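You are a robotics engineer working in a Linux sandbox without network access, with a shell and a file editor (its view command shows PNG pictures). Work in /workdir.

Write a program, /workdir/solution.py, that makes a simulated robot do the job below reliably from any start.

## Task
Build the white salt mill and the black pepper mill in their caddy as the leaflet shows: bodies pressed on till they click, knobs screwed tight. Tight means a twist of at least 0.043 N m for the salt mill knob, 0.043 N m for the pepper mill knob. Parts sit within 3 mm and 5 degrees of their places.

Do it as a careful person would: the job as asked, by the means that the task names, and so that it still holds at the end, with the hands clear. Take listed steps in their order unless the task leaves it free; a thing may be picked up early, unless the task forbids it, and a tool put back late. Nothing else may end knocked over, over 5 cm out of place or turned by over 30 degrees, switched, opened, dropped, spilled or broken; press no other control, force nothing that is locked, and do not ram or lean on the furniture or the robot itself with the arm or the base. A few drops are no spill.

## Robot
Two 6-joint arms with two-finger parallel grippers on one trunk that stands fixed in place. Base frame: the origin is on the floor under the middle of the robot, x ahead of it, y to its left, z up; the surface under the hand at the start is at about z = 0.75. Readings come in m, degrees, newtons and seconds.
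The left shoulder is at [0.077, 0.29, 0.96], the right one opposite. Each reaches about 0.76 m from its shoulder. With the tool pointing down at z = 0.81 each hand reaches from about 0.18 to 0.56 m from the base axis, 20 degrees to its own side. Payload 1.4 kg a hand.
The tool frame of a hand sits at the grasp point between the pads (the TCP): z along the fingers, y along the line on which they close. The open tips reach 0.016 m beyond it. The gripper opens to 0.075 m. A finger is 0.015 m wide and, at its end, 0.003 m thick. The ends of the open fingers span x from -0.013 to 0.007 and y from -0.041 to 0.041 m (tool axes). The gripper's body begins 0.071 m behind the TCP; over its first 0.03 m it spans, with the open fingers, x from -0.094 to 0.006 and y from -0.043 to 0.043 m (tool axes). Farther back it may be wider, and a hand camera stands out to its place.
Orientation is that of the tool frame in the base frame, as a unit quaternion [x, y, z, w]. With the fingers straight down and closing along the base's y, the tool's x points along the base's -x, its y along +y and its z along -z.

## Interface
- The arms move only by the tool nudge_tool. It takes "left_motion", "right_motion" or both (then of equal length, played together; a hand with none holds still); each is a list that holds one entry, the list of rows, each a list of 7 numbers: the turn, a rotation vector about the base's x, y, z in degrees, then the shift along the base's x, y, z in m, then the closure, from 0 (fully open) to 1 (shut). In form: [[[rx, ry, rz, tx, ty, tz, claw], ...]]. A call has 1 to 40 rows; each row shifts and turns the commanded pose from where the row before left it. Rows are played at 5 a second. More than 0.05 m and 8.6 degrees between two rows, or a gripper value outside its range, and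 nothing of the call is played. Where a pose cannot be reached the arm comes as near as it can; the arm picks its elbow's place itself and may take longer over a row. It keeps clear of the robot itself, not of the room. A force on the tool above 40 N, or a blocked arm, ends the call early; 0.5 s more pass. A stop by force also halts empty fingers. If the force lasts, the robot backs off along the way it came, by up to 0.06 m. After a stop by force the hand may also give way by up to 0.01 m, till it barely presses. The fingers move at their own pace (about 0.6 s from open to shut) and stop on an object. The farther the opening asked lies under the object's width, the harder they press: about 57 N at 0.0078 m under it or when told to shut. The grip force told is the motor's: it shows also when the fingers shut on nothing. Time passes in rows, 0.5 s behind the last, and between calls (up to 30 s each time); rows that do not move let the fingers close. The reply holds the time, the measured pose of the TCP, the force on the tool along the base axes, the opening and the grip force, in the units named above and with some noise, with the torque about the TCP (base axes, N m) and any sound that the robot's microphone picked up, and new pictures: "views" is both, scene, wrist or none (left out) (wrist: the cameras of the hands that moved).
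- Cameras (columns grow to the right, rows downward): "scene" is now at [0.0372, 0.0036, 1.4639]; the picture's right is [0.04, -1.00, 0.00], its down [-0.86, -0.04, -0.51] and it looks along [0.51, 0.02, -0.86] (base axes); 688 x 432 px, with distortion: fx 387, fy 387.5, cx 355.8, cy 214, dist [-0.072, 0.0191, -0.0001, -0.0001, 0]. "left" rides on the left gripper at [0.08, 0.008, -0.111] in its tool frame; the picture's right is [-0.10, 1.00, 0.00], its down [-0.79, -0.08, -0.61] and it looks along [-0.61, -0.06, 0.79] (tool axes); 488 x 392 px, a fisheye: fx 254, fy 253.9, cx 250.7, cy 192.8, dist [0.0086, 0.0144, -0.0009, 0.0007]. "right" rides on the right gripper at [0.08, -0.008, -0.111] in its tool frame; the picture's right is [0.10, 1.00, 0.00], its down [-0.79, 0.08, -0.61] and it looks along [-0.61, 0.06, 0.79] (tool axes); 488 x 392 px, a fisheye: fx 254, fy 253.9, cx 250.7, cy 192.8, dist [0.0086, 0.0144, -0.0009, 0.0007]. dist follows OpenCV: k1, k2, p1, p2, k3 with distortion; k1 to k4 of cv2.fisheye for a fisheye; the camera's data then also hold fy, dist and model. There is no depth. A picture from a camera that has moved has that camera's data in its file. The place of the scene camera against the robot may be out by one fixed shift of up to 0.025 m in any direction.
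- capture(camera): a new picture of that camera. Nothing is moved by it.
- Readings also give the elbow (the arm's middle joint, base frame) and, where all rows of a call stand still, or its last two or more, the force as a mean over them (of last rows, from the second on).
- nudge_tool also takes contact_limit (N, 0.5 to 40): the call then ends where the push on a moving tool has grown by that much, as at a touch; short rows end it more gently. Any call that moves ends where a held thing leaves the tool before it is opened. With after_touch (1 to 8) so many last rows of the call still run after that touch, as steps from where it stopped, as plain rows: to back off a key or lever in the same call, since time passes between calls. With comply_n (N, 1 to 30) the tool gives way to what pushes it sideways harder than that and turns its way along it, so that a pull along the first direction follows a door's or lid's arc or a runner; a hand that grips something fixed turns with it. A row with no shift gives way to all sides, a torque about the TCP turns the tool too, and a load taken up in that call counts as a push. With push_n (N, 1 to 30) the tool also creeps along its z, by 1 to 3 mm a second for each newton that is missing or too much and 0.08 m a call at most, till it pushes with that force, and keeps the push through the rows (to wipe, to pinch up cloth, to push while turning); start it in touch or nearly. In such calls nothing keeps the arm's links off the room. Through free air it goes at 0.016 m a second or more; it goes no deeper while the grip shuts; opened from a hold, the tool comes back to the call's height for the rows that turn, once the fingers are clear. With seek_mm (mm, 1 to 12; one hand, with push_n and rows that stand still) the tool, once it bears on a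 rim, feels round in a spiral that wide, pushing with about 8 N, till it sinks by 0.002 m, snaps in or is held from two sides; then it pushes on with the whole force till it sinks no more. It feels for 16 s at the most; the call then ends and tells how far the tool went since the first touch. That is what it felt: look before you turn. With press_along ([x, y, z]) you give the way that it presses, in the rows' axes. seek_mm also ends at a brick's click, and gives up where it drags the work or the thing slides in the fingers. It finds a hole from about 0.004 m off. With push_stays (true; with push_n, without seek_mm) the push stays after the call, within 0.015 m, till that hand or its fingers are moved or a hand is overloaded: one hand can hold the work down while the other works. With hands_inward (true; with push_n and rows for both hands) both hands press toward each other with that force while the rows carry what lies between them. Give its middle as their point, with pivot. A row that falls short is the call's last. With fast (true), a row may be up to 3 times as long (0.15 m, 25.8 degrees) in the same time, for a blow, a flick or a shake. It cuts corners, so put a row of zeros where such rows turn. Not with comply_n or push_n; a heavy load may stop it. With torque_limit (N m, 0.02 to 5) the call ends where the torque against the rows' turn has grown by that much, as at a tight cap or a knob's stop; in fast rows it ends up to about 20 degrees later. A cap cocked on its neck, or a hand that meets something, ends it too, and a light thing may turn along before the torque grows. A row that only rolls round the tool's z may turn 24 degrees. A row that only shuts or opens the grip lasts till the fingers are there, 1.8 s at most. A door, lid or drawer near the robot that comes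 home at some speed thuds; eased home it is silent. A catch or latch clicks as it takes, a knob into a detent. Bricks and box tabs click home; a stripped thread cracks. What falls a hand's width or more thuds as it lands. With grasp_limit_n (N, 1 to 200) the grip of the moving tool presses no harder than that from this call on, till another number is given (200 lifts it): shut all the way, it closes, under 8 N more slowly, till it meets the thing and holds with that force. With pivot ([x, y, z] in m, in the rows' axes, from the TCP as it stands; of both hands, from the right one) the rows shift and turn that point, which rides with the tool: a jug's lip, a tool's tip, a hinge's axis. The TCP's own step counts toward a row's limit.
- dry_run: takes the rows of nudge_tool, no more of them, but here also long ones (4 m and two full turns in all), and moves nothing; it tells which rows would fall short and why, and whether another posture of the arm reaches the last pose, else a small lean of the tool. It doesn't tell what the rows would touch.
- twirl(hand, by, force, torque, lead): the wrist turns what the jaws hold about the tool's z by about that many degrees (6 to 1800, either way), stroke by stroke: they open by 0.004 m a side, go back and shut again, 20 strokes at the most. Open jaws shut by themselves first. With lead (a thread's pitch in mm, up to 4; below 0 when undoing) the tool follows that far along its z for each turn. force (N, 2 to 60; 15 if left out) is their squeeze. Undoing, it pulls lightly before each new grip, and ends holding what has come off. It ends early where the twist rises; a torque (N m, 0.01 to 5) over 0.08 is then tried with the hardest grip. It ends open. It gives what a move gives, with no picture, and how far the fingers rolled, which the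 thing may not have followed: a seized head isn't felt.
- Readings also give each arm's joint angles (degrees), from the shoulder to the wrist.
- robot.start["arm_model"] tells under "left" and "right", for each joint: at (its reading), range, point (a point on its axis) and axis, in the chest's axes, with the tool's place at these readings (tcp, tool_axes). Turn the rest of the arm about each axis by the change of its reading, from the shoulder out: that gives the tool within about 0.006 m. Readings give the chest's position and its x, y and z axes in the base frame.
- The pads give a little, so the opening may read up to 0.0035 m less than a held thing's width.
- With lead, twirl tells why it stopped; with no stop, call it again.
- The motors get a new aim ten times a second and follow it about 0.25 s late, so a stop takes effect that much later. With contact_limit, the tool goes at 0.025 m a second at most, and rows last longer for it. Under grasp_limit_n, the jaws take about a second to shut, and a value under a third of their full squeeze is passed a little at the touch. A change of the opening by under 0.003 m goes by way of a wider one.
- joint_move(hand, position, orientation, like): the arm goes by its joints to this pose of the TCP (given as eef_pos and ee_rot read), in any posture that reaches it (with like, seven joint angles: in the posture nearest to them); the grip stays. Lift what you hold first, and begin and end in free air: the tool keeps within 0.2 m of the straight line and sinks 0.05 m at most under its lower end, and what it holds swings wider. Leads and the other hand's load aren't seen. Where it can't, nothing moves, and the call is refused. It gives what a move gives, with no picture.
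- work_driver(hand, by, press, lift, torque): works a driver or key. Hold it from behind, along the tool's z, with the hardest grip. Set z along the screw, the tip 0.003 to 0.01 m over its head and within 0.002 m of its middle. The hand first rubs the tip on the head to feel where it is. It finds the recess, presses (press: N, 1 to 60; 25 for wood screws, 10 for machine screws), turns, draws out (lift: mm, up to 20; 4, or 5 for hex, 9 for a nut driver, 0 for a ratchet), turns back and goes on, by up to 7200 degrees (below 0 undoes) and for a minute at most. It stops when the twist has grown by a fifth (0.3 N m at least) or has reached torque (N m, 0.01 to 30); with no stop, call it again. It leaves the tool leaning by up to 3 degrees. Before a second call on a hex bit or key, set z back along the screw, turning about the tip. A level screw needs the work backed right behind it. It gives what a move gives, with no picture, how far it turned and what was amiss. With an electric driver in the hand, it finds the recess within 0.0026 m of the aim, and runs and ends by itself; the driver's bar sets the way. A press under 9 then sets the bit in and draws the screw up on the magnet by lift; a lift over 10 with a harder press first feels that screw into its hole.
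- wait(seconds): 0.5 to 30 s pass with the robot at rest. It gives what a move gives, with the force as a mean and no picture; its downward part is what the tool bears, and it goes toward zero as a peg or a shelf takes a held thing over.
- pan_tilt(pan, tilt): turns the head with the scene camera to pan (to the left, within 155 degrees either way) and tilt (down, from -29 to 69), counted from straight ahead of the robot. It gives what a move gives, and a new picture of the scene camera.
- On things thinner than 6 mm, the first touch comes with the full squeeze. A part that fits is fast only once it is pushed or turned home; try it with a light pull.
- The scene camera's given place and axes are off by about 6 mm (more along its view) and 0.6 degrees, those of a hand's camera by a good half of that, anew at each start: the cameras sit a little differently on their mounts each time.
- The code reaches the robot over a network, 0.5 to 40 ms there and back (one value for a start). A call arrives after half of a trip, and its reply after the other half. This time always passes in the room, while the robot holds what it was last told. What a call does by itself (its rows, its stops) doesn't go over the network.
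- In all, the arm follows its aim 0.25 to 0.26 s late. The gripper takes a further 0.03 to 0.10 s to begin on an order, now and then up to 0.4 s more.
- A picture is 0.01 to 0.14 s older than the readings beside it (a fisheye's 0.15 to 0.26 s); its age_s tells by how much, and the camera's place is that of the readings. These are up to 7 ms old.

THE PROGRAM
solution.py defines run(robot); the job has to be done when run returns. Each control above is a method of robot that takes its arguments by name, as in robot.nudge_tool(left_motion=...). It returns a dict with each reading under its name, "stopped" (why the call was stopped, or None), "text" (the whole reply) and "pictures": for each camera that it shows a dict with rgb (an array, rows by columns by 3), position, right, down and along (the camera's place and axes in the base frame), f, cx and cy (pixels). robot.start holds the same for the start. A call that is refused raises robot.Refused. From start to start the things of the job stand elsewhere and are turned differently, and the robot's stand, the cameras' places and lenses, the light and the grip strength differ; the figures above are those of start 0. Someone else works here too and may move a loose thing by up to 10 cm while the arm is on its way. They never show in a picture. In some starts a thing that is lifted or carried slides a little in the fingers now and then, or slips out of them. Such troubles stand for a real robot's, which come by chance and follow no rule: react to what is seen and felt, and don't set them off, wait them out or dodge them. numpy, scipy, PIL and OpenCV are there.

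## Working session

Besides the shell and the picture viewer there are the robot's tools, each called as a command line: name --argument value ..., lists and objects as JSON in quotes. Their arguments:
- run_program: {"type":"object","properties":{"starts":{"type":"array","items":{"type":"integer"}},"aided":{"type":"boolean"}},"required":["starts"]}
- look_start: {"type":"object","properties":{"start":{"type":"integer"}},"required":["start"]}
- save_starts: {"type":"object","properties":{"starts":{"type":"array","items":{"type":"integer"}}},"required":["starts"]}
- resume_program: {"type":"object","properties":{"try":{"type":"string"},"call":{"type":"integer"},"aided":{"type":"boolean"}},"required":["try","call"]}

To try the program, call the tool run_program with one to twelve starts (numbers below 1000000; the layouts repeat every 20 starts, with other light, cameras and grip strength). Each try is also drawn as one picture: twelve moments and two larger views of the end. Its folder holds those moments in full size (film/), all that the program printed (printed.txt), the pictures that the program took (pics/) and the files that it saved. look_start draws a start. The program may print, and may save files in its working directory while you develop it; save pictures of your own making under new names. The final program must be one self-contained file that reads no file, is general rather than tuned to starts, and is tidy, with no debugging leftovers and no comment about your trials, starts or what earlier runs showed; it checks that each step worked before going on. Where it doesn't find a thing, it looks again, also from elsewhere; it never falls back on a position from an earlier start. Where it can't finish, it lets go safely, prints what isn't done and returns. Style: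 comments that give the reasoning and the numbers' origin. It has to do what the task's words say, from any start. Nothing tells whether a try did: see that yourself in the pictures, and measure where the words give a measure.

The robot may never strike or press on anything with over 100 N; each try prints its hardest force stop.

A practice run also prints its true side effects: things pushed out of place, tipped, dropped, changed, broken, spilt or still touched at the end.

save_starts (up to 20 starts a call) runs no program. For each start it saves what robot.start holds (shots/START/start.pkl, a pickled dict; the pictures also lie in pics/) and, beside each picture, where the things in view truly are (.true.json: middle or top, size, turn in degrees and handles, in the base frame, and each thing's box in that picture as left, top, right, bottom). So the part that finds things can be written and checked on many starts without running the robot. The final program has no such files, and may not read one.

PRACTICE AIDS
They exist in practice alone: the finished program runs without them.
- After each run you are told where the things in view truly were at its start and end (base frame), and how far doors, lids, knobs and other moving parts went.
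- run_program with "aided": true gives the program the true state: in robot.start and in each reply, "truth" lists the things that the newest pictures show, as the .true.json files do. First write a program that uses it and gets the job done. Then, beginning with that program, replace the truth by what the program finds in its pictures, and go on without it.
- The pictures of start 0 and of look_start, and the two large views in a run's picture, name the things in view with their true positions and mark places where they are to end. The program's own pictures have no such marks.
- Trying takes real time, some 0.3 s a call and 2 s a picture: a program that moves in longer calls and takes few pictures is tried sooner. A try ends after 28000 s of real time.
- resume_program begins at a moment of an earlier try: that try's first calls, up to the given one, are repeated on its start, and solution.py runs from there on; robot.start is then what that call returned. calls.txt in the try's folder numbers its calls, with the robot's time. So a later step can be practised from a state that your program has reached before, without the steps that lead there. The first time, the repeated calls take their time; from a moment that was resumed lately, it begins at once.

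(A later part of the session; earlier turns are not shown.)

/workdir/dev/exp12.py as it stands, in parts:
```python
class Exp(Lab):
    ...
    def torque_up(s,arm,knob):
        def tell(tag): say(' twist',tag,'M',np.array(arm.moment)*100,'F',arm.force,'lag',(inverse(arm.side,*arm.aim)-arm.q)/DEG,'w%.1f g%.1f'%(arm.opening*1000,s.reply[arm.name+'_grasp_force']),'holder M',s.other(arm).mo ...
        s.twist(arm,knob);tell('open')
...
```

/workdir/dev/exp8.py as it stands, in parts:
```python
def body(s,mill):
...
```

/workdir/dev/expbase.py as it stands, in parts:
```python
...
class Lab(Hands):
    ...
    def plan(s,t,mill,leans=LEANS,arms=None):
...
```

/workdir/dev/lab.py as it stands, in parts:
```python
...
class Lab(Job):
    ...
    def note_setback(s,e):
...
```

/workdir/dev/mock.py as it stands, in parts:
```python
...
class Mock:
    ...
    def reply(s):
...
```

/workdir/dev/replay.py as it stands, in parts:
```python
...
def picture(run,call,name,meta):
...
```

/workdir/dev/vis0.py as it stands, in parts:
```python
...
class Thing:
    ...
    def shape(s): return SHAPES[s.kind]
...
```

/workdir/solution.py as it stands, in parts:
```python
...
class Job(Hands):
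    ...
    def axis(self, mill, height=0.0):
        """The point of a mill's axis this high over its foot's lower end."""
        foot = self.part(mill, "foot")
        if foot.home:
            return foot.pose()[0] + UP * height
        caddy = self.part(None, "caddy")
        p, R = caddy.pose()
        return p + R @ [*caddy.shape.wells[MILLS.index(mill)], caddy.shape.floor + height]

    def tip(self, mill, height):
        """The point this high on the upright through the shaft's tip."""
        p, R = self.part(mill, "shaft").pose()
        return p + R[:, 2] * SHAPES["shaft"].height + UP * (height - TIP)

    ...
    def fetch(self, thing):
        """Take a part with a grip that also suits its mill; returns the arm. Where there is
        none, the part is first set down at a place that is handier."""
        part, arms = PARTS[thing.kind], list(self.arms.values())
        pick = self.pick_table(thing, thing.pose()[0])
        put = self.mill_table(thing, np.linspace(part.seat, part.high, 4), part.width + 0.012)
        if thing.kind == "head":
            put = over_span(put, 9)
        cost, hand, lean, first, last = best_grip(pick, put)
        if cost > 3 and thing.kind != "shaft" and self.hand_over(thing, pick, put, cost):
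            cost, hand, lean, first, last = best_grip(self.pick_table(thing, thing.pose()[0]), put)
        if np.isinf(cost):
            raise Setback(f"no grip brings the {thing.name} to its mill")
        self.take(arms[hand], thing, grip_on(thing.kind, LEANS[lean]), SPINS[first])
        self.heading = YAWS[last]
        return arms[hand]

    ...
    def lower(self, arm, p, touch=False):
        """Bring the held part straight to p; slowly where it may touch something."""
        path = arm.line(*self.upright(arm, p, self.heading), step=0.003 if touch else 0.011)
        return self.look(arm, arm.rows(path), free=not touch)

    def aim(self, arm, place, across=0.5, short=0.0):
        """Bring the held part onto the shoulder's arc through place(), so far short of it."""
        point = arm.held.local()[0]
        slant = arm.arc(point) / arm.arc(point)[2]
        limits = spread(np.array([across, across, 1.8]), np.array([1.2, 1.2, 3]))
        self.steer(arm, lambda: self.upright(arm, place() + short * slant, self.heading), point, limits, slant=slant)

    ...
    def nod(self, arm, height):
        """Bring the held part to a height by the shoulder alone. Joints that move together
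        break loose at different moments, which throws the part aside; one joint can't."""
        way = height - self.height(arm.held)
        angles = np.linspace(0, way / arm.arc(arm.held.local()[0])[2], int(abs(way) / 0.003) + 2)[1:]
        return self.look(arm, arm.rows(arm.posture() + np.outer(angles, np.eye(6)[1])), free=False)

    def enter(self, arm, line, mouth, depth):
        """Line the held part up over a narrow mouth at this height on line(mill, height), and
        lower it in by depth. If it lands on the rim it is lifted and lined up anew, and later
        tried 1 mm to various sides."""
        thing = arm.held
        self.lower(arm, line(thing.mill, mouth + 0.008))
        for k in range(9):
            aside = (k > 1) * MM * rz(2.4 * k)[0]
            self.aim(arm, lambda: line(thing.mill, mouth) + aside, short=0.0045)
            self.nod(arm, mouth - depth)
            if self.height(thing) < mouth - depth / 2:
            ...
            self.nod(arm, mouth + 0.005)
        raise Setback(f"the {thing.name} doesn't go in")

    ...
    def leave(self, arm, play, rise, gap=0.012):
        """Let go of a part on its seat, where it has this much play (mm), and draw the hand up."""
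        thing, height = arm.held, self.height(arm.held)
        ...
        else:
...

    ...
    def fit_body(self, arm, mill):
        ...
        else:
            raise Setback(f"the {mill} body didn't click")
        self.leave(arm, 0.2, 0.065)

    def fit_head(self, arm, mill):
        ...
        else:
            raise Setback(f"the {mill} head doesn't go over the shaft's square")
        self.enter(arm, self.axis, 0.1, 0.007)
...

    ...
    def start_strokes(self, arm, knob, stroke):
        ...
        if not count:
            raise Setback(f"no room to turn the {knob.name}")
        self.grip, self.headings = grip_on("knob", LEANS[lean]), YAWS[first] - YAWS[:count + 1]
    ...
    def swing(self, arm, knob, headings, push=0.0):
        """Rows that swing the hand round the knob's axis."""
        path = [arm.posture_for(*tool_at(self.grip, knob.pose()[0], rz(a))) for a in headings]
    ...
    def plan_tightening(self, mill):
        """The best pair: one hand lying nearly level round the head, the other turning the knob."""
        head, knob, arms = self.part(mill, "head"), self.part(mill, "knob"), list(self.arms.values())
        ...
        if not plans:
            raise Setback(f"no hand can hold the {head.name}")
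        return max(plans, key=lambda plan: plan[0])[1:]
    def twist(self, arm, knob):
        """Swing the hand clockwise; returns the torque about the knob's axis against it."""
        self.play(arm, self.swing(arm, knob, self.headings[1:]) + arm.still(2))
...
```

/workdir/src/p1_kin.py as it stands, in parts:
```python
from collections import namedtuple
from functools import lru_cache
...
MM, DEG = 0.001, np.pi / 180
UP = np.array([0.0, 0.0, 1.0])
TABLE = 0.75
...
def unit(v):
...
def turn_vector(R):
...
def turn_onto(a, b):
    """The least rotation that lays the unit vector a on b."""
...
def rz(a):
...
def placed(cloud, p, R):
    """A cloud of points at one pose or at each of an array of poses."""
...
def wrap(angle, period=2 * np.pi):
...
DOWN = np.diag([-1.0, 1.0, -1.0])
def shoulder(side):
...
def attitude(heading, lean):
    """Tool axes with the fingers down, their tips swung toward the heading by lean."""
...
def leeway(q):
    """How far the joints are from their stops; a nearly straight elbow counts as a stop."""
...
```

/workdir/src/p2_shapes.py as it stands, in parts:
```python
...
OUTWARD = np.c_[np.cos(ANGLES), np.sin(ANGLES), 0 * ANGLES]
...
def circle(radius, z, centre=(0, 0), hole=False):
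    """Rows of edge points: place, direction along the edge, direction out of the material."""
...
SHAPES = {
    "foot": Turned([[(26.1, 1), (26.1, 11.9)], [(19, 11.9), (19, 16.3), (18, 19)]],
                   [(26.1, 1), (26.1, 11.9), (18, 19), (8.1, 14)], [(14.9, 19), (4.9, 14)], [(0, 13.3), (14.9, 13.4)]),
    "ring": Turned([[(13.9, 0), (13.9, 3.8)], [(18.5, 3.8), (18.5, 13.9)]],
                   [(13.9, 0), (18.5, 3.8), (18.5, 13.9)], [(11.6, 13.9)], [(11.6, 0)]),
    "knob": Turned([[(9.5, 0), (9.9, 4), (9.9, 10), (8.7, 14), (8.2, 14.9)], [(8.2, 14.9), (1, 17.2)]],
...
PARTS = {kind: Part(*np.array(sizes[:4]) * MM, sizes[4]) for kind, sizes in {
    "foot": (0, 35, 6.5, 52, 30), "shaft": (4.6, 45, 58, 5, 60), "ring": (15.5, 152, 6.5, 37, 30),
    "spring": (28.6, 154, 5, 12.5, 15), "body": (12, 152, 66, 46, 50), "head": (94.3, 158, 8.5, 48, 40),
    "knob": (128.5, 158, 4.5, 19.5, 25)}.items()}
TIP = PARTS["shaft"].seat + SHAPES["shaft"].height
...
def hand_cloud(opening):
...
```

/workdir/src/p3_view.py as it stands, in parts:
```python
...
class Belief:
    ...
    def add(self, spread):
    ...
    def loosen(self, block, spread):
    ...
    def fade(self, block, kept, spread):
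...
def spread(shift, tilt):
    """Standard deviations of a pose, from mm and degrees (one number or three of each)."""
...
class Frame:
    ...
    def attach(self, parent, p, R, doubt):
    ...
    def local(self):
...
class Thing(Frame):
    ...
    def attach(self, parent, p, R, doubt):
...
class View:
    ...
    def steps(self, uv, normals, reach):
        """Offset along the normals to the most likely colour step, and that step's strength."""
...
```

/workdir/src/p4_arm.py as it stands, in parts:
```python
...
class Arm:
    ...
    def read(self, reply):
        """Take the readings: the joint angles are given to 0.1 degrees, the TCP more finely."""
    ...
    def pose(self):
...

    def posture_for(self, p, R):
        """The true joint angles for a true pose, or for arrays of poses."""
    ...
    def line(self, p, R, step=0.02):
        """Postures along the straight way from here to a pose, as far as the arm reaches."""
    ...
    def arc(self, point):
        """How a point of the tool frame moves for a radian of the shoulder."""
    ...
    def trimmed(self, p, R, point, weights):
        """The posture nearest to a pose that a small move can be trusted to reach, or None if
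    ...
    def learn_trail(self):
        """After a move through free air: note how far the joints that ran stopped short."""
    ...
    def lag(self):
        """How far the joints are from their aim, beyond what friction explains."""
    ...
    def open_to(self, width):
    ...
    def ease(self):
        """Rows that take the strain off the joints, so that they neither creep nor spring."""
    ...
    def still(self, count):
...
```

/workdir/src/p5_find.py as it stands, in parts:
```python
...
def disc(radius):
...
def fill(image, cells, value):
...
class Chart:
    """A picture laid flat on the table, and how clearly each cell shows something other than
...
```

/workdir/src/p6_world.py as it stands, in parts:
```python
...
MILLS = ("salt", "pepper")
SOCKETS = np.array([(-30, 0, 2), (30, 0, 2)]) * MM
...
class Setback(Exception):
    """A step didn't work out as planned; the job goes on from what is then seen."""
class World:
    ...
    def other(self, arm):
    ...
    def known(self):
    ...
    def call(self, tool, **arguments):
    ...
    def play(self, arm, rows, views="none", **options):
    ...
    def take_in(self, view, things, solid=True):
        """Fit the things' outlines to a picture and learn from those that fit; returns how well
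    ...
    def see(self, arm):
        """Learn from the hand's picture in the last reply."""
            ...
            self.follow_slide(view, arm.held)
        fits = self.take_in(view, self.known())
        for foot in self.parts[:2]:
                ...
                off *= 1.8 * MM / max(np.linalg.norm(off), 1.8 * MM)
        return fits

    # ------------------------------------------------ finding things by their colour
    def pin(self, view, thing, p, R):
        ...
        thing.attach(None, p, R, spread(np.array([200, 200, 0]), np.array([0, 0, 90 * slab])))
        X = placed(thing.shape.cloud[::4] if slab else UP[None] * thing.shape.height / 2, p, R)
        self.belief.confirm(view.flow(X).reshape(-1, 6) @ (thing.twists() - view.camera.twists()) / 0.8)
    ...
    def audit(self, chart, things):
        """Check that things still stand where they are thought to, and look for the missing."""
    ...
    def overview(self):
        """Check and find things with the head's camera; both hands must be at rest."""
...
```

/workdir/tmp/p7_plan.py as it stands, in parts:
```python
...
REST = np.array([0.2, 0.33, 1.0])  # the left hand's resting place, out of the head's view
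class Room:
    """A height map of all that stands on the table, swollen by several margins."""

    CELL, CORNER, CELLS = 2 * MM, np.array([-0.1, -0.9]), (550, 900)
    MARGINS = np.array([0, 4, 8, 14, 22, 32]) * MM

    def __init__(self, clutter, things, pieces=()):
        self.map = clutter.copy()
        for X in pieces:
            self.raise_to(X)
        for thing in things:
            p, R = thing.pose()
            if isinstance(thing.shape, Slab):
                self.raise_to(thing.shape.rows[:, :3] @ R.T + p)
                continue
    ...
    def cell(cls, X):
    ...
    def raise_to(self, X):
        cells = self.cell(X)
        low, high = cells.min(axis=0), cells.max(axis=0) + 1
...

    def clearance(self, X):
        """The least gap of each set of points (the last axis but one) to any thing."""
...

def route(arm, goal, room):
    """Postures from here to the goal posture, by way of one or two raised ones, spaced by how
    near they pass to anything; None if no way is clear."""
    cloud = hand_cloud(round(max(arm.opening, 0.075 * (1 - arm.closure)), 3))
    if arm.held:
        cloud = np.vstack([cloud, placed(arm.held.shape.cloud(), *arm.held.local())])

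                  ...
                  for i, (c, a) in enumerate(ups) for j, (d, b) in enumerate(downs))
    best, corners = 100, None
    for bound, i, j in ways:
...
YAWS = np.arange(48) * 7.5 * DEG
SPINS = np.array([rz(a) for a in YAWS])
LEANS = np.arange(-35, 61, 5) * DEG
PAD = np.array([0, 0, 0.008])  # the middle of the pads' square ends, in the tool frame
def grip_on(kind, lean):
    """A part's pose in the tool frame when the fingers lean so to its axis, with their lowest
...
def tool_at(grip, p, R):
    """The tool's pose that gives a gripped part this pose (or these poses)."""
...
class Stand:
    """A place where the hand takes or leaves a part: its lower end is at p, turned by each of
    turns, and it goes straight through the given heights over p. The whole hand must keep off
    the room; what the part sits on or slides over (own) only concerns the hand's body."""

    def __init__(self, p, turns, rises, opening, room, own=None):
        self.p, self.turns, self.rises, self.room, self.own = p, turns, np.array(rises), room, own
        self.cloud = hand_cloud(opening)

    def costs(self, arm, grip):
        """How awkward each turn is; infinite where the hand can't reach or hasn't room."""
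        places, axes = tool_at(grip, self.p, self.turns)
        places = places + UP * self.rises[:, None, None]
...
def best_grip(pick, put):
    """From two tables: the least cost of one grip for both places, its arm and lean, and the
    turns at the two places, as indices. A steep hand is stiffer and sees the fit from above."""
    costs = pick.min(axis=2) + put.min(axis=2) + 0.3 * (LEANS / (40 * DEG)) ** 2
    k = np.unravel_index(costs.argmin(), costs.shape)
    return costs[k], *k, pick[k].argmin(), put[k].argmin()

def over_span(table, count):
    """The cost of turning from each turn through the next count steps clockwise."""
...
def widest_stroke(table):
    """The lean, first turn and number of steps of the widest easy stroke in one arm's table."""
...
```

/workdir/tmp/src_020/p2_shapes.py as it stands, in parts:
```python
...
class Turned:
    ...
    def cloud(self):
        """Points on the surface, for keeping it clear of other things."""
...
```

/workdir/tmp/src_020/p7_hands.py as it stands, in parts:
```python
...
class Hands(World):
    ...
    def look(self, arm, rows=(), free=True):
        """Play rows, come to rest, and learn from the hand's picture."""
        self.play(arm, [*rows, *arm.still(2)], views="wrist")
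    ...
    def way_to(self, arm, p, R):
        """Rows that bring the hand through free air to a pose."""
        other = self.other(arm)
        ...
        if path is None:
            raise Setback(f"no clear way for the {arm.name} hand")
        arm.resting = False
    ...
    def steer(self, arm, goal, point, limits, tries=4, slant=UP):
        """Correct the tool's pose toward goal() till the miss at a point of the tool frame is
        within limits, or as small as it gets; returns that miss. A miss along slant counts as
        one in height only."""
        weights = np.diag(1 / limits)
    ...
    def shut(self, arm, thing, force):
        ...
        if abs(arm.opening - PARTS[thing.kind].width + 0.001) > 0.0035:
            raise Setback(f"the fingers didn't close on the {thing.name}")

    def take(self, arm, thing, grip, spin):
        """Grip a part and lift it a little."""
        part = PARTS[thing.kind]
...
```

```bash
cd /workdir && cp tmp/p7_plan.py src/p7_plan.py && python3 - <<'E'
p='/workdir/src/p7_plan.py';s=open(p).read()
a=s.index("    CELL, CORNER, CELLS");b=s.index("    def clearance(")
s=s[:a]+'''    MARGINS = np.array([0, 4, 8, 14, 22, 32]) * MM

    def __init__(self, clutter, things, pieces=()):
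        # A thin rod counts as thicker, so that it can't slip between the hand's points.
        pieces, tops = [*pieces, *(X for thing in things for X in thing.pieces(0.006))], np.zeros_like(clutter)
        for X in sorted(pieces, key=lambda X: X[:, 2].max()):
            fill(tops, cell(X), X[:, 2].max())
        self.levels = np.dstack([cv2.dilate(np.maximum(tops, clutter), disc(round(m / CELL))) for m in self.MARGINS])

'''+s[b:]
s=s.replace("cells = self.cell(X)","cells = cell(X)").replace("shape.cloud()","shape.cloud")
s=s.replace('''def route(arm, goal, room):
    """Postures from here to the goal posture, by way of one or two raised ones, spaced by how
    near they pass to anything; None if no way is clear."""''','''def route(arm, goal, room, insist=False):
    """Postures from here to the goal posture, by way of one or two raised ones, spaced by how
    near they pass to anything. If no way is clear: None, or with insist the clearest one."""''')
s=s.replace("best, corners = 100, None","best, corners = np.inf if insist else 100, None")
s=s.replace('''    def __init__(self, p, turns, rises, opening, room, own=None):
        self.p, self.turns, self.rises, self.room, self.own = p, turns, np.array(rises), room, own
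        self.cloud = hand_cloud(opening)
''','''    def __init__(self, p, rises, opening, room, own=None):
        self.p, self.rises, self.room, self.own = p, np.array(rises), room, own
        self.cloud = hand_cloud(min(opening, 0.075))
''').replace("tool_at(grip, self.p, self.turns)","tool_at(grip, self.p, SPINS)")
s=s.replace('''its lower end is at p, turned by each of
    turns, and it goes straight through the given heights over p. The whole hand must keep off
    the room; what the part sits on or slides over (own) only concerns the hand's body."""''','''its lower end is at p, and it goes
    straight through the given heights over p. The whole hand must keep off the room; what the
    part sits on or slides over (own) only concerns the hand's body."""''')
s=s.replace('"""How awkward each turn is;','"""How awkward each turn of the hand is;')
open(p,'w').write(s)
p='/workdir/src/p4_arm.py';s=open(p).read()
s=s.replace('''    def posture_for(self, p, R):''','''    def grip(self):
        """The held part's pose in the tool frame, leaving out its turn about its own axis."""
        place, axes = self.held.local()
        return place, (turn_onto(DOWN @ axes[:, 2], UP) @ DOWN).T

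    def posture_for(self, p, R):''')
open(p,'w').write(s)
E
cat > src/p8_hands.py <<'E'


# ---------------------------------------------------------------- moving, taking and leaving

# Where the left hand looks from, well above all parts: place, and the hand's turn from the arm's
# direction and its lean in degrees. The first four postures differ enough to gauge the arm.
LOOKOUTS = [((0.40, 0.15, 0.98), 0, 10), ((0.38, 0.08, 0.95), 50, 0), ((0.50, 0.20, 0.95), -30, 25),
            ((0.34, 0.35, 0.97), 5, 0), ((0.50, 0.33, 0.95), -70, 20), ((0.32, 0.05, 0.96), 0, 0),
            ((0.52, 0.22, 0.96), 20, 20), ((0.42, 0.25, 0.95), 60, 5), ((0.28, 0.25, 0.95), -20, -12)]


class Hands(World):
    def room(self, without=(), pieces=()):
        things = [t for t in self.known() if t not in without and not isinstance(t.parent, Arm)]
        return Room(self.clutter, things, [*pieces, *(X for arm in self.arms if arm.steadying for X in arm.pieces())])

    def look(self, arm, rows=(), free=True):
        """Play rows, come to rest, and learn from the hand's picture."""
        self.play(arm, [*rows, *arm.still(2)], views="wrist")
        if free and arm.lag() > 1.2 * DEG:
            self.play(arm, arm.still(4), views="wrist")
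        if free and rows:
            arm.learn_trail()
        return self.see(arm)

    def way_to(self, arm, p, R):
        """Rows that bring the hand through free air to a pose."""
        if not self.other(arm).steadying:
            self.rest(self.other(arm))
        goal = arm.posture_for(p, R)
        path = route(arm, goal, self.room()) if arm.leeway(goal) > -3 * DEG else None
        if path is None:
            raise Setback(f"no clear way for the {arm.name} hand")
        arm.resting = False
        return arm.rows(path)

    def rest(self, arm):
        if not arm.resting:
            self.play(arm, arm.rows(route(arm, arm.posture_for(REST * [1, arm.side, 1], DOWN), self.room(), insist=True)))
            arm.resting = True

    def rise(self, arm, by):
        p, R = arm.pose()
        return self.look(arm, arm.rows(arm.line(p + UP * by, R, step=0.011)))

    def look_round(self, lookouts, wanted=()):
        """Look over the table with both hands, or only till the wanted things are found."""
        for arm in sorted(self.arms, key=lambda arm: arm.resting):
            for place, heading, lean in lookouts:
                if wanted and all(t.known() for t in wanted):
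                    return
                p = np.array(place) * [1, arm.side, 1]
                x, y, _ = p - shoulder(arm.side)
                R = attitude(np.arctan2(y, x) + heading * arm.side * DEG, lean * DEG)
                if not arm.held and route(arm, arm.posture_for(p, R), self.room()) is not None:
                    self.check(self.look(arm, self.way_to(arm, p, R)), always=True)

    def check(self, fits, always=False):
        """Where a loose thing's outline doesn't fit in the last picture, look for it anew."""
        doubtful = [t for t, fit in fits.items() if t.parent is None and fit < 0.35]
        if doubtful or always:
            self.audit(Chart(self.view), doubtful)

    def steer(self, arm, goal, point, limits, tries=4, slant=UP):
        """Correct the tool's pose toward goal() till the miss at a point of the tool frame is
        within limits, or as small as it gets; returns that miss. A miss along slant counts as
        one in height only."""
        weights = np.diag(1 / limits)
        weights[:2, 2] = -slant[:2] / limits[:2]
        for left in range(tries, -1, -1):
            (p, R), (origin, axes) = goal(), arm.pose()
            miss = np.r_[origin - p + (axes - R) @ point, turn_vector(axes @ R.T)]
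            posture = arm.trimmed(p, R, point, weights) if left and np.linalg.norm(weights @ miss) > 1.3 else None
            if posture is None:
                return miss
            self.play(arm, arm.rows([posture]) + arm.still(1))

    def surround(self, arm, thing, grip, spin, opening):
        """Bring the open fingers down round a part, with the hand turned by spin. On the way
        check that it, and all that might be in the way, still stands where it stood."""
        def goal(rise=0.0):
            return tool_at(grip, thing.pose()[0] + UP * rise, spin)

        def go(rows):
            self.check(self.look(arm, rows))
            if any(not t.known() or np.linalg.norm(t.pose()[0] - p) > 0.02 for t, p in places.items()):
                raise Setback(f"something near the {thing.name} has been moved")

        places = {t: t.pose()[0] for t in self.known() if np.linalg.norm((t.pose()[0] - thing.pose()[0])[:2]) < 0.2}
        if not self.other(arm).steadying:
            self.rest(self.other(arm))
        arm.open_to(opening)
        go(self.way_to(arm, *goal(0.045)))
        # A thing that has only just been found again is looked at once more from above.
        if np.linalg.norm((goal()[0] - arm.pose()[0])[:2]) > 0.007:
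            go(arm.rows(arm.line(*goal(0.04))))
        go(arm.rows(arm.line(*goal(0.005), step=0.013)))
        if np.linalg.norm(self.steer(arm, goal, PAD, spread(0.9, 2), 3)[:3]) > 0.007:
            raise Setback(f"the hand doesn't get to the {thing.name}")

    def shut(self, arm, thing, force):
        rows = arm.ease()
        arm.open_to(0)
        for _ in range(4):
            self.play(arm, rows + arm.still(2), grasp_limit_n=force)
            if self.reply[arm.name + "_grasp_force"] > 0.5 * force:
                break
            rows = []
        # The pads give, so the opening reads up to 3.5 mm under the width.
        if abs(arm.opening - PARTS[thing.kind].width + 0.001) > 0.0035:
            raise Setback(f"the fingers didn't close on the {thing.name}")

    def take(self, arm, thing, grip, spin):
        """Grip a part and lift it a little."""
        part = PARTS[thing.kind]
        self.surround(arm, thing, grip, spin, part.width + 0.022)
        self.shut(arm, thing, part.force)
        # The fingers centre the part and square it to their faces.
        (p, R), (origin, axes) = thing.pose(), arm.pose()
        p, R = (p - origin) @ axes, axes.T @ R
        height = (PAD - p) @ R[:, 2]
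        middle = (p + height * R[:, 2]) * [1, 0, 1]
        R = turn_onto(R[:, 2], unit(R[:, 2] * [1, 0, 1])) @ R
        thing.attach(arm, middle - height * R[:, 2], R, spread(np.array([1.0, 0.4, 0.8]), np.array([0.5, 1.0, 0.3])))
        arm.held = thing
        self.rise(arm, 0.035)

    def upright(self, arm, p):
        """The tool pose that holds the part in the hand upright on p."""
        return tool_at(arm.grip(), p, rz(self.heading))

    def carry(self, arm, stand, costs):
        """Bring the held part to the top of a stand, with the hand turned the least awkward way."""
        if np.isinf(costs.min()):
            raise Setback(f"the {arm.held.name} can't be put down as it is held")
        self.heading = YAWS[costs.argmin()]
        self.look(arm, self.way_to(arm, *self.upright(arm, stand.p + UP * stand.rises.max())))

    def lower(self, arm, p, touch=False):
        """Bring the held part straight to p; slowly where it may touch something."""
        path = arm.line(*self.upright(arm, p), step=0.003 if touch else 0.011)
        return self.look(arm, arm.rows(path), free=not touch)

    def press(self, arm, force):
        """Push the held part down where it stands."""
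        posture, point = arm.posture(), arm.held.local()[0]
        self.play(arm, arm.rows([posture] * 4, force * np.array([0.4, 0.8, 1, 1]), point))

    def let_go(self, arm, gap=0.012):
        rows = arm.ease() + arm.still(1)
        arm.open_to(arm.opening + gap)
        arm.held = None
        self.play(arm, rows + arm.still(2))

    def table_stand(self, thing, p, room=None):
        return Stand(p, (0, 0.02, 0.045), PARTS[thing.kind].width + 0.022, room or self.room([thing]))

    def free_stands(self, thing):
        """Free places on the table for a part, the handiest for both hands first."""
        room = self.room([thing])
        places = np.array([(x, y, TABLE) for x in np.arange(0.27, 0.56, 0.035) for y in np.arange(-0.28, 0.29, 0.035)])
        places = places[room.clearance(places[:, None] + OUTWARD[::8] * [[[0.03]], [[0.012]]][0][0][0] + UP * 0.003) >= 0.022]
        places = sorted(places, key=lambda p: np.hypot(p[0] - 0.36, p[1] - 0.2 * thing.pose()[0][1]))
        return [self.table_stand(thing, p, room) for p in places[:16]]

    def put_down(self, arm, stands):
        """Set the held part down at the easiest of some stands."""
        thing = arm.held
        if not stands:
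            raise Setback(f"no free place for the {thing.name}")
        stand, costs = min(((stand, stand.costs(arm, arm.grip())) for stand in stands), key=lambda pair: pair[1].min())
        self.carry(arm, stand, costs)
        self.lower(arm, stand.p + UP * 0.006)
        self.lower(arm, stand.p - UP * 0.002, touch=True)
        thing.attach(None, [*thing.pose()[0][:2], stand.p[2]], np.eye(3), spread(np.array([1.5, 1.5, 0]), 0))
        self.let_go(arm, 0.02)
        self.rise(arm, 0.045)

    def withdraw(self):
        """From wherever a step broke off: hands straight up and to rest, keeping what they carry."""
        for arm in sorted(self.arms, key=lambda arm: arm.steadying):
            if not arm.resting:
                if not arm.held:
                    self.let_go(arm, 0.018)
                arm.steadying = False
                # A finished mill stands 0.156 m high.
                lowest = arm.held.pose()[0][2] if arm.held else arm.pose()[0][2] - 0.016
                if lowest < TABLE + 0.165:
                    self.rise(arm, TABLE + 0.175 - lowest)
                self.rest(arm)
        if self.adrift:
            for arm in self.arms:
                # A move to a given pose makes the robot's aim known again.
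                self.call("joint_move", hand=arm.name, position=arm.aim[0].round(4).tolist(),
                          orientation=Rotation.from_matrix(arm.aim[1]).as_quat().tolist())
            self.adrift = False
E
sed -i 's/OUTWARD\[::8\] \* \[\[\[0.03\]\], \[\[0.012\]\]\]\[0\]\[0\]\[0\]/OUTWARD[::8] * 0.03/' src/p8_hands.py
cat > src/p9_job.py <<'E'


# ---------------------------------------------------------------- the job

PITCH = 0.8 * MM
# A knob goes 4.8 mm, or six turns, down its thread; near the end the head turns along with it.
TURNS = 7.4
# The task asks for 0.043 N m. The reading scatters by about 0.02, so it has to show this, twice.
TIGHT = 0.065


class Job(Hands):
    def __init__(self, robot):
        super().__init__(robot)
        self.ready, self.whim = False, 0.0
        self.turned, self.tight = dict.fromkeys(MILLS, 0.0), set()

    # ------------------------------------------------ places

    def well(self, mill):
        return np.r_[self.caddy.shape.wells[MILLS.index(mill)], self.caddy.shape.floor]

    def axis(self, mill, height=0.0):
        """The point of a mill's axis this high over its foot's lower end."""
        foot = self.part(mill, "foot")
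        return (foot.pose()[0] if foot.home else placed(self.well(mill)[None], *self.caddy.pose())[0]) + UP * height

    def tip(self, mill, height):
        """The point this high on the upright through the shaft's tip."""
        p, R = self.part(mill, "shaft").pose()
        return p + R[:, 2] * SHAPES["shaft"].height + UP * (height - TIP)

    def height(self, thing):
        return thing.pose()[0][2] - self.axis(thing.mill)[2]

    def mill_stand(self, thing, rises, opening, pieces=()):
        own = [t for t in self.parts if t.mill == thing.mill and t.home] + [self.caddy]
        return Stand(self.axis(thing.mill), rises, opening, self.room([thing, *own], pieces), Room(self.clutter, own))

    def vary(self, costs):
        """After a setback the costs are shaken, so that the step is tried another way."""
        return costs + self.whim * self.rng.random(costs.shape[:-1] + (1,)) + self.whim * self.rng.random(len(YAWS))

    def seek(self, *things):
        """Make sure that it is known where things are."""
        if not all(t.known() for t in things):
            self.withdraw()
            self.overview()
            self.look_round(LOOKOUTS[::-1], things)
        for thing in things:
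            if not thing.known():
                raise Setback(f"the {thing.name} is nowhere to be seen")

    # ------------------------------------------------ bringing a part to its mill

    def fetch(self, thing, put):
        """Take a part with a grip that also suits its mill, whose costs are put; returns the arm.
        Where that is awkward, the part is first set down at a place that is handier."""
        def picks():
            return self.vary(self.table_stand(thing, thing.pose()[0]).table(self.arms, thing.kind))

        def take(plan):
            cost, hand, lean, first = plan
            if np.isinf(cost):
                raise Setback(f"no grip brings the {thing.name} to its mill")
            self.take(self.arms[hand], thing, grip_on(thing.kind, LEANS[lean]), SPINS[first])
            return self.arms[hand]

        pick = picks()
        direct = best_grip(pick, put)
        if direct[0] > 3 + 2 * self.whim and thing.kind != "shaft":
            ways = [(stand, stand.table(self.arms, thing.kind)) for stand in self.free_stands(thing)]
            costs = [best_grip(pick, table)[0] + best_grip(table, put)[0] + 1.5 for _, table in ways]
            if min(costs, default=np.inf) < direct[0]:
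                stand, table = ways[np.argmin(costs)]
                self.put_down(take(best_grip(pick, table)), [stand])
                direct = best_grip(picks(), put)
        return take(direct)

    def fit(self, thing):
        arm, part = next((arm for arm in self.arms if arm.held is thing), None), PARTS[thing.kind]
        if arm and thing.kind != "shaft":
            # A try has failed, so it is gripped anew. A shaft wouldn't stand.
            self.put_down(arm, self.free_stands(thing))
        self.seek(self.caddy, thing)
        stand = self.mill_stand(thing, np.linspace(part.seat, part.high, 4), part.width + 0.012)
        # A head must be free to turn by 68 degrees, to find the shaft's square.
        span = 9 * (thing.kind == "head")
        if not (arm and arm.held):
            arm = self.fetch(thing, over_span(self.vary(stand.table(self.arms, thing.kind)), span))
        costs = self.vary(stand.costs(arm, arm.grip()))
        self.carry(arm, stand, np.minimum(over_span(costs, span), over_span(costs, span // 2) + 5))
        place = self.caddy.pose()[0]
        self.check({self.caddy: self.fits.get(self.caddy, 1)})
        if not self.caddy.found or np.linalg.norm(self.caddy.pose()[0] - place) > 0.005:
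            raise Setback("the caddy has been moved")
        getattr(self, "fit_" + thing.kind)(arm, thing.mill)

    # ------------------------------------------------ fitting

    def aim(self, arm, place, across=0.5, short=0.0):
        """Bring the held part onto the shoulder's arc through place(), so far short of it."""
        point = arm.held.local()[0]
        slant = arm.arc(point) / arm.arc(point)[2]
        limits = spread(np.array([across, across, 1.8]), np.array([1.2, 1.2, 3]))
        self.steer(arm, lambda: self.upright(arm, place() + short * slant), point, limits, slant=slant)

    def nod(self, arm, height):
        """Bring the held part to a height by the shoulder alone. Joints that move together
        break loose at different moments, which throws the part aside; one joint can't."""
        way = height - self.height(arm.held)
        angles = np.linspace(0, way / arm.arc(arm.held.local()[0])[2], int(abs(way) / 0.003) + 2)[1:]
        self.look(arm, arm.rows(arm.posture() + np.outer(angles, np.eye(6)[1])), free=False)

    def feel(self, arm, centre, radius):
        """Slide the held part once round a circle under a push of 2 N. The soft wrist lets it
        trail by a few millimetres, so it truly goes round a smaller circle."""
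        places = centre + radius * np.vstack([OUTWARD[0] / 2, OUTWARD[::12], OUTWARD[4], OUTWARD[16] / 2, 0 * UP])
        rows = arm.rows([arm.posture_for(*self.upright(arm, p)) for p in places], 2.0, arm.held.local()[0])
        self.stir(arm.held.mill, 2)
        self.look(arm, rows, free=False)

    def enter(self, arm, line, mouth, depth, radii=(2.5, 4, 5.5)):
        """Line the held part up over a narrow mouth at this height on line(mill, height), and
        lower it in by depth. If it lands on the rim it feels round by radii (mm); then it is lifted
        and tried again, also nearer and farther, as the camera judges distance least well."""
        thing = arm.held
        self.lower(arm, line(thing.mill, mouth + 0.008))
        for aside in np.array([0, 0, 1.5, -1.5, 0, 3, -3]) * MM:
            def place():
                return line(thing.mill, mouth) + aside * unit((thing.pose()[0] - arm.camera.pose()[0]) * [1, 1, 0])

            self.aim(arm, place, short=0.0045)
            self.nod(arm, mouth - depth)
            for radius in (*radii, None):
                if self.height(thing) < mouth - depth / 2:
                    return
                if radius:
                    self.feel(arm, place(), radius * MM)
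            self.stir(thing.mill)
            self.nod(arm, mouth + 0.009)
        raise Setback(f"the {thing.name} doesn't go in")

    def stir(self, mill, strength=1):
        """A touch may shift the caddy on the table and a mill in its well, and tilt a bare shaft."""
        foot, shaft = self.part(mill, "foot"), self.part(mill, "shaft")
        self.belief.loosen(self.caddy.block, strength * spread(np.array([0.3, 0.3, 0]), np.array([0, 0, 0.3])))
        if foot.home:
            self.belief.fade(foot.block, 0.8, spread(np.array([0.9, 0.9, 0.3]), 0))
        if shaft.home and not self.part(mill, "head").home:
            self.belief.fade(shaft.block, 0.85, spread(0.3, np.array([0.6, 0.6, 0])))

    def leave(self, arm, play, rise, gap=0.012):
        """Let go of a part on its seat, where it has this much play (mm), and draw the hand up."""
        thing, seat = arm.held, PARTS[arm.held.kind].seat
        if thing.kind == "foot":
            thing.attach(self.caddy, self.well(thing.mill), np.eye(3), spread(np.array([play, play, 0.3]), 0))
        else:
            if thing.kind == "knob":
                seat = np.clip(self.height(thing), seat + 0.003, seat + 0.0055)
            thing.attach(self.part(thing.mill, "foot"), UP * seat, np.eye(3), spread(np.array([play, play, 0.4]), 0))
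        thing.home = True
        self.stir(thing.mill)
        self.let_go(arm, gap)
        self.rise(arm, rise)

    # ------------------------------------------------ the leaflet's steps
    # Heights are over the foot's lower end: the well's rim is at 7.4 mm, the foot's socket at 14.6,
    # its rim at 19.6, the ring's top at 30 and the body's top at 100.

    def fit_foot(self, arm, mill):
        self.enter(arm, self.axis, 0.0074, 0.007)
        self.leave(arm, 0.9, 0.04)

    def fit_shaft(self, arm, mill):
        self.enter(arm, self.axis, 0.0146, 0.007)
        self.lower(arm, self.axis(mill, 0.003), touch=True)
        self.leave(arm, 0.3, 0.085, 0.022)

    def fit_ring(self, arm, mill):
        self.aim(arm, lambda: self.tip(mill, TIP + 0.01), 1.5)
        self.lower(arm, self.axis(mill, 0.085))
        self.lower(arm, self.axis(mill, 0.045))
        self.enter(arm, self.axis, 0.0196, 0.005)
        self.leave(arm, 0.5, 0.13)

    def fit_spring(self, arm, mill):
        self.enter(arm, self.tip, TIP, 0.006, radii=())
        for height in (0.11, 0.07, 0.033):
            self.lower(arm, self.axis(mill, height))
        self.leave(arm, 1.2, 0.12)

    def fit_body(self, arm, mill):
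        self.aim(arm, lambda: self.tip(mill, TIP + 0.01), 1.5)
        self.lower(arm, self.axis(mill, 0.085))
        self.heard = ""
        self.enter(arm, self.axis, 0.03, 0.009)
        self.lower(arm, self.axis(mill, 0.012), touch=True)
        for force in (4, 9, 15, 0):
            if "snap" in self.heard or "click" in self.heard:
                return self.leave(arm, 0.2, 0.065)
            self.press(arm, force)
        raise Setback(f"the {mill} body didn't click")

    def fit_head(self, arm, mill):
        head = arm.held
        self.enter(arm, self.tip, TIP, 0.007, radii=())
        # Its square hole meets the shaft's square at 120 mm, and takes it within some 15 degrees.
        for step in (0, 1, 1, 1, -0.5, -1, -1):
            if step:
                self.heading -= step * 22.5 * DEG
                self.play(arm, arm.rows(arm.line(*self.upright(arm, self.tip(mill, 0.124)))))
                self.aim(arm, lambda: self.tip(mill, 0.123), 0.8)
            self.lower(arm, self.tip(mill, 0.113), touch=True)
            if self.height(head) < 0.117:
                break
        else:
            raise Setback(f"the {mill} head doesn't go over the shaft's square")
        self.enter(arm, self.axis, 0.1, 0.007)
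        self.press(arm, 2)
        self.leave(arm, 0.5, 0.055)

    def fit_knob(self, arm, mill):
        self.enter(arm, self.tip, TIP, 0.007)
        self.press(arm, 2)
        self.leave(arm, 0.5, 0.04)

    # ------------------------------------------------ screwing

    def knob_costs(self, mill, arms, pieces=()):
        stand = self.mill_stand(self.part(mill, "knob"), PARTS["knob"].seat + np.array([0, 0.02, 0.05]), 0.03, pieces)
        return stand.table(arms, "knob")

    def start_strokes(self, arm, knob, stroke):
        lean, first, count = stroke
        if not count:
            raise Setback(f"no room to turn the {knob.name}")
        self.grip, self.headings = grip_on("knob", LEANS[lean]), YAWS[first] - YAWS[:count + 1]
        self.surround(arm, knob, self.grip, SPINS[first], 0.03)

    def swing(self, arm, knob, headings, push=0.0):
        """Rows that swing the hand round the knob's axis."""
        path = np.array([arm.posture_for(*tool_at(self.grip, knob.pose()[0], rz(a))) for a in headings])
        if arm.leeway(path).min() < -5 * DEG:
            raise Setback(f"the hand can't swing round the {knob.name}")
        return arm.rows(path, push, self.grip[0])

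    def swing_back(self, arm, knob):
        self.stir(knob.mill)
        self.belief.loosen(knob.block, spread(np.array([0.1, 0.1, 0.15]), 0))
        self.look(arm, self.swing(arm, knob, self.headings[-2::-1]))
        self.steer(arm, lambda: tool_at(self.grip, knob.pose()[0], rz(self.headings[0])), PAD, spread(1.0, 3), 2)

    def run_down(self, mill):
        """Turn the knob down its thread with one hand, pushing a little till the thread has taken."""
        knob = self.part(mill, "knob")
        self.seek(knob)
        strokes = [widest_stroke(table) for table in self.knob_costs(mill, self.arms)]
        arm, stroke = max(zip(self.arms, strokes),
                          key=lambda pair: pair[1][2] * (1 + self.whim * self.rng.random()) - 4 * pair[0].resting)
        self.start_strokes(arm, knob, stroke)
        sweep = (self.headings[0] - self.headings[-1]) / (2 * np.pi)
        while True:
            self.shut(arm, knob, 12)
            self.play(arm, self.swing(arm, knob, self.headings[1:], 1.5 * (self.turned[mill] < 2)))
            self.let_go(arm, 0.01)
            self.turned[mill] += sweep
            knob.p[2] = max(knob.p[2] - 0.9 * PITCH * sweep, PARTS["knob"].seat)
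            if self.turned[mill] >= TURNS:
                return self.rise(arm, 0.05)
            self.swing_back(arm, knob)

    def plan_tightening(self, mill):
        """The best pair: one hand lying nearly level round the head, the other turning the knob."""
        head, leans, plans = self.part(mill, "head"), np.array([70, 80, 90]) * DEG, []
        stand = self.mill_stand(head, PARTS["head"].seat + np.array([0, 0.02, 0.05]), 0.07)
        for holder, table in zip(self.arms, self.vary(stand.table(self.arms, "head", leans))):
            # It is least in the way when it points at the other arm's shoulder.
            way = shoulder(-holder.side) - head.pose()[0]
            for costs, lean in zip(table + 0.5 * wrap(YAWS - np.arctan2(way[1], way[0])) ** 2, leans):
                if np.isfinite(costs.min()):
                    grip, spin = grip_on("head", lean), SPINS[costs.argmin()]
                    pieces = holder.pieces(holder.posture_for(*tool_at(grip, head.pose()[0], spin)), 0.05)
                    stroke = widest_stroke(self.knob_costs(mill, [self.other(holder)], pieces)[0])
                    merit = min(stroke[2], 10) - 2 * costs.min() - abs(LEANS[stroke[0]]) / (20 * DEG) - 50 * (not stroke[2])
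                    plans.append((merit, holder, grip, spin, stroke))
        if not plans:
            raise Setback(f"no hand can hold the {head.name}")
        return max(plans, key=lambda plan: plan[0])[1:]

    def twist(self, arm, knob):
        """Swing the hand clockwise; returns the torque about the knob's axis against it."""
        self.play(arm, self.swing(arm, knob, self.headings[1:]) + arm.still(2))
        torques = [arm.moment[2]]
        for _ in range(2):
            self.play(arm, arm.still(1))
            torques.append(arm.moment[2])
        return np.mean(torques)

    def tighten(self, mill):
        """Hold the head and turn the knob till the fingers slip round it, which at a grip of 18 N
        they do at about 0.1 N m. The arm's own friction is measured first, with open fingers."""
        head, knob = self.part(mill, "head"), self.part(mill, "knob")
        self.seek(knob)
        holder, grip, spin, stroke = self.plan_tightening(mill)
        arm = self.other(holder)
        self.surround(holder, head, grip, spin, 0.07)
        self.shut(holder, head, 25)
        holder.steadying = True
        self.stir(mill)
        self.start_strokes(arm, knob, stroke)
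        idle, torques = self.twist(arm, knob), [0.0]
        while min(torques[-2:]) < TIGHT:
            if len(torques) > 14:
                raise Setback(f"the {knob.name} doesn't get tight")
            self.swing_back(arm, knob)
            self.shut(arm, knob, 18)
            torques.append(self.twist(arm, knob) - idle)
            self.let_go(arm, 0.01)
        self.rise(arm, 0.05)
        self.rest(arm)
        holder.steadying = False
        self.let_go(holder, 0.025)
        self.rise(holder, 0.05)
        if self.height(knob) > PARTS["knob"].seat + 0.0025:
            raise Setback(f"the {knob.name} isn't down on the head")
        self.tight.add(mill)

    # ------------------------------------------------ the whole job

    def prepare(self):
        """Find the things, and learn from them how the arms and cameras truly sit."""
        for arm in self.arms:
            self.rest(arm)
        self.overview()
        self.look_round(LOOKOUTS[:4])
        self.look_round(LOOKOUTS[4:], self.things)
        self.ready = True

    def left_to_do(self):
        """The steps that aren't done, in the leaflet's order: name, method and its arguments."""
        return ([("look over the table", self.prepare)] * (not self.ready)
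                + [(f"fit the {t.name}", self.fit, t) for t in self.parts if not t.home]
                + [(f"screw down the {mill} knob", self.run_down, mill) for mill in MILLS if self.turned[mill] < TURNS]
                + [(f"tighten the {mill} knob", self.tighten, mill) for mill in MILLS if mill not in self.tight])

    def build(self):
        """Do the steps, each with up to six tries; returns why it gave up, if it did."""
        setbacks, why = Counter(), None
        while steps := self.left_to_do():
            name, step, *arguments = steps[0]
            try:
                if why and self.ready:
                    self.withdraw()
                    self.overview()
                why, self.whim = None, min(0.5 * setbacks[name], 1.5)
                step(*arguments)
            except Setback as setback:
                why, setbacks[name] = setback, setbacks[name] + 1
                self.note_setback(setback)
                if setbacks[name] == 6:
                    return why

    def finish(self):
        """Put down what is still in a hand, a shaft in its holder, and take the hands clear."""
        self.withdraw()
        for arm in self.arms:
            if arm.held and arm.held.kind == "shaft":
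                socket = placed(SOCKETS, *self.holder.pose())[MILLS.index(arm.held.mill)]
                self.put_down(arm, [self.table_stand(arm.held, socket)])
            elif arm.held:
                self.put_down(arm, self.free_stands(arm.held))
            self.rest(arm)
E
python3 - <<'E'
p='/workdir/src/p7_plan.py';s=open(p).read()
s=s.replace('''its arm and lean, and the
    turns at the two places, as indices. A steep''','''and its arm, lean and
    turn at the first place, as indices. A steep''').replace("return costs[k], *k, pick[k].argmin(), put[k].argmin()","return costs[k], *k, pick[k].argmin()")
open(p,'w').write(s)
p='/workdir/src/p6_world.py';s=open(p).read()
s=s.replace("fits = self.take_in(view, self.known())","self.fits = self.take_in(view, self.known())").replace("        return fits\n","        return self.fits\n")
open(p,'w').write(s)
p='/workdir/src/p1_kin.py';s=open(p).read()
s=s.replace("import namedtuple","import Counter, namedtuple");open(p,'w').write(s)
E
```

```text
(no output)
```

```bash
cd /workdir && ls . src dev runs | head -120 && wc -l src/* dev/* && cat build.sh
```

```text
.:
build.sh
cam.py
dev
kin.py
mkblob.py
mont.py
pics
runs
shots
show.py
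solution.py
src
start0
tmp
zoom.py

dev:
ba.py
ba2.py
ba_models.py
base0.py
det.py
det0.py
exp1.py
exp10.py
exp11.py
exp12.py
exp13.py
exp2.py
exp3.py
exp4.py
exp5.py
exp6.py
exp7.py
exp8.py
exp9.py
expbase.py
feat.py
jobs.py
lab.py
lib.py
mock.py
relerr.py
replay.py
replay3.py
track.py
tries.py
vis0.py

runs:
002_start3
003_start12
003_start3
003_start4
004_start4
005_start4
006_start4
007_start4
008_start0
009_start4
010_start4
011_start4
011_start7
012_start4
013_start4
014_start0
014_start4
015_start4
016_start4
017_start4
018_start4
019_start0
019_start1
019_start2
019_start3
019_start5
019_start6
020_start0
020_start1
020_start10
020_start2
020_start3
020_start5
020_start6
020_start7
020_start8
020_start9
021_start100
021_start101
021_start102
021_start103
021_start104
021_start105
021_start106
021_start107
021_start108
021_start109
022_start110
022_start111
022_start112
022_start113
022_start114
022_start115
022_start116
022_start117
022_start118
022_start119

src:
p1_kin.py
p2_shapes.py
p3_view.py
p4_arm.py
p5_find.py
p6_world.py
p7_plan.py
p8_hands.py
p9_job.py
   126 src/p1_kin.py
   168 src/p2_shapes.py
   323 src/p3_view.py
   208 src/p4_arm.py
   131 src/p5_find.py
   218 src/p6_world.py
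   163 src/p7_plan.py
   196 src/p8_hands.py
   373 src/p9_job.py
    75 dev/ba.py
    70 dev/ba2.py
    16 dev/ba_models.py
    62 dev/base0.py
    47 dev/det.py
     4 dev/det0.py
    37 dev/exp1.py
    25 dev/exp10.py
    25 dev/exp11.py
    39 dev/exp12.py
    17 dev/exp13.py
    27 dev/exp2.py
    26 dev/exp3.py
    30 dev/exp4.py
    35 dev/exp5.py
    38 dev/exp6.py
    50 dev/exp7.py
    16 dev/exp8.py
    22 dev/exp9.py
    89 dev/expbase.py
    21 dev/feat.py
    50 dev/jobs.py
    80 dev/lab.py
    42 dev/lib.py
    41 dev/mock.py
    24 dev/relerr.py
    30 dev/replay.py
    27 dev/replay3.py
    10 dev/track.py
    15 dev/tries.py
   133 dev/vis0.py
  3129 total
#!/bin/bash
# usage: build.sh extra files...
cat src/p[0-9]*.py "$@" > solution.py
```

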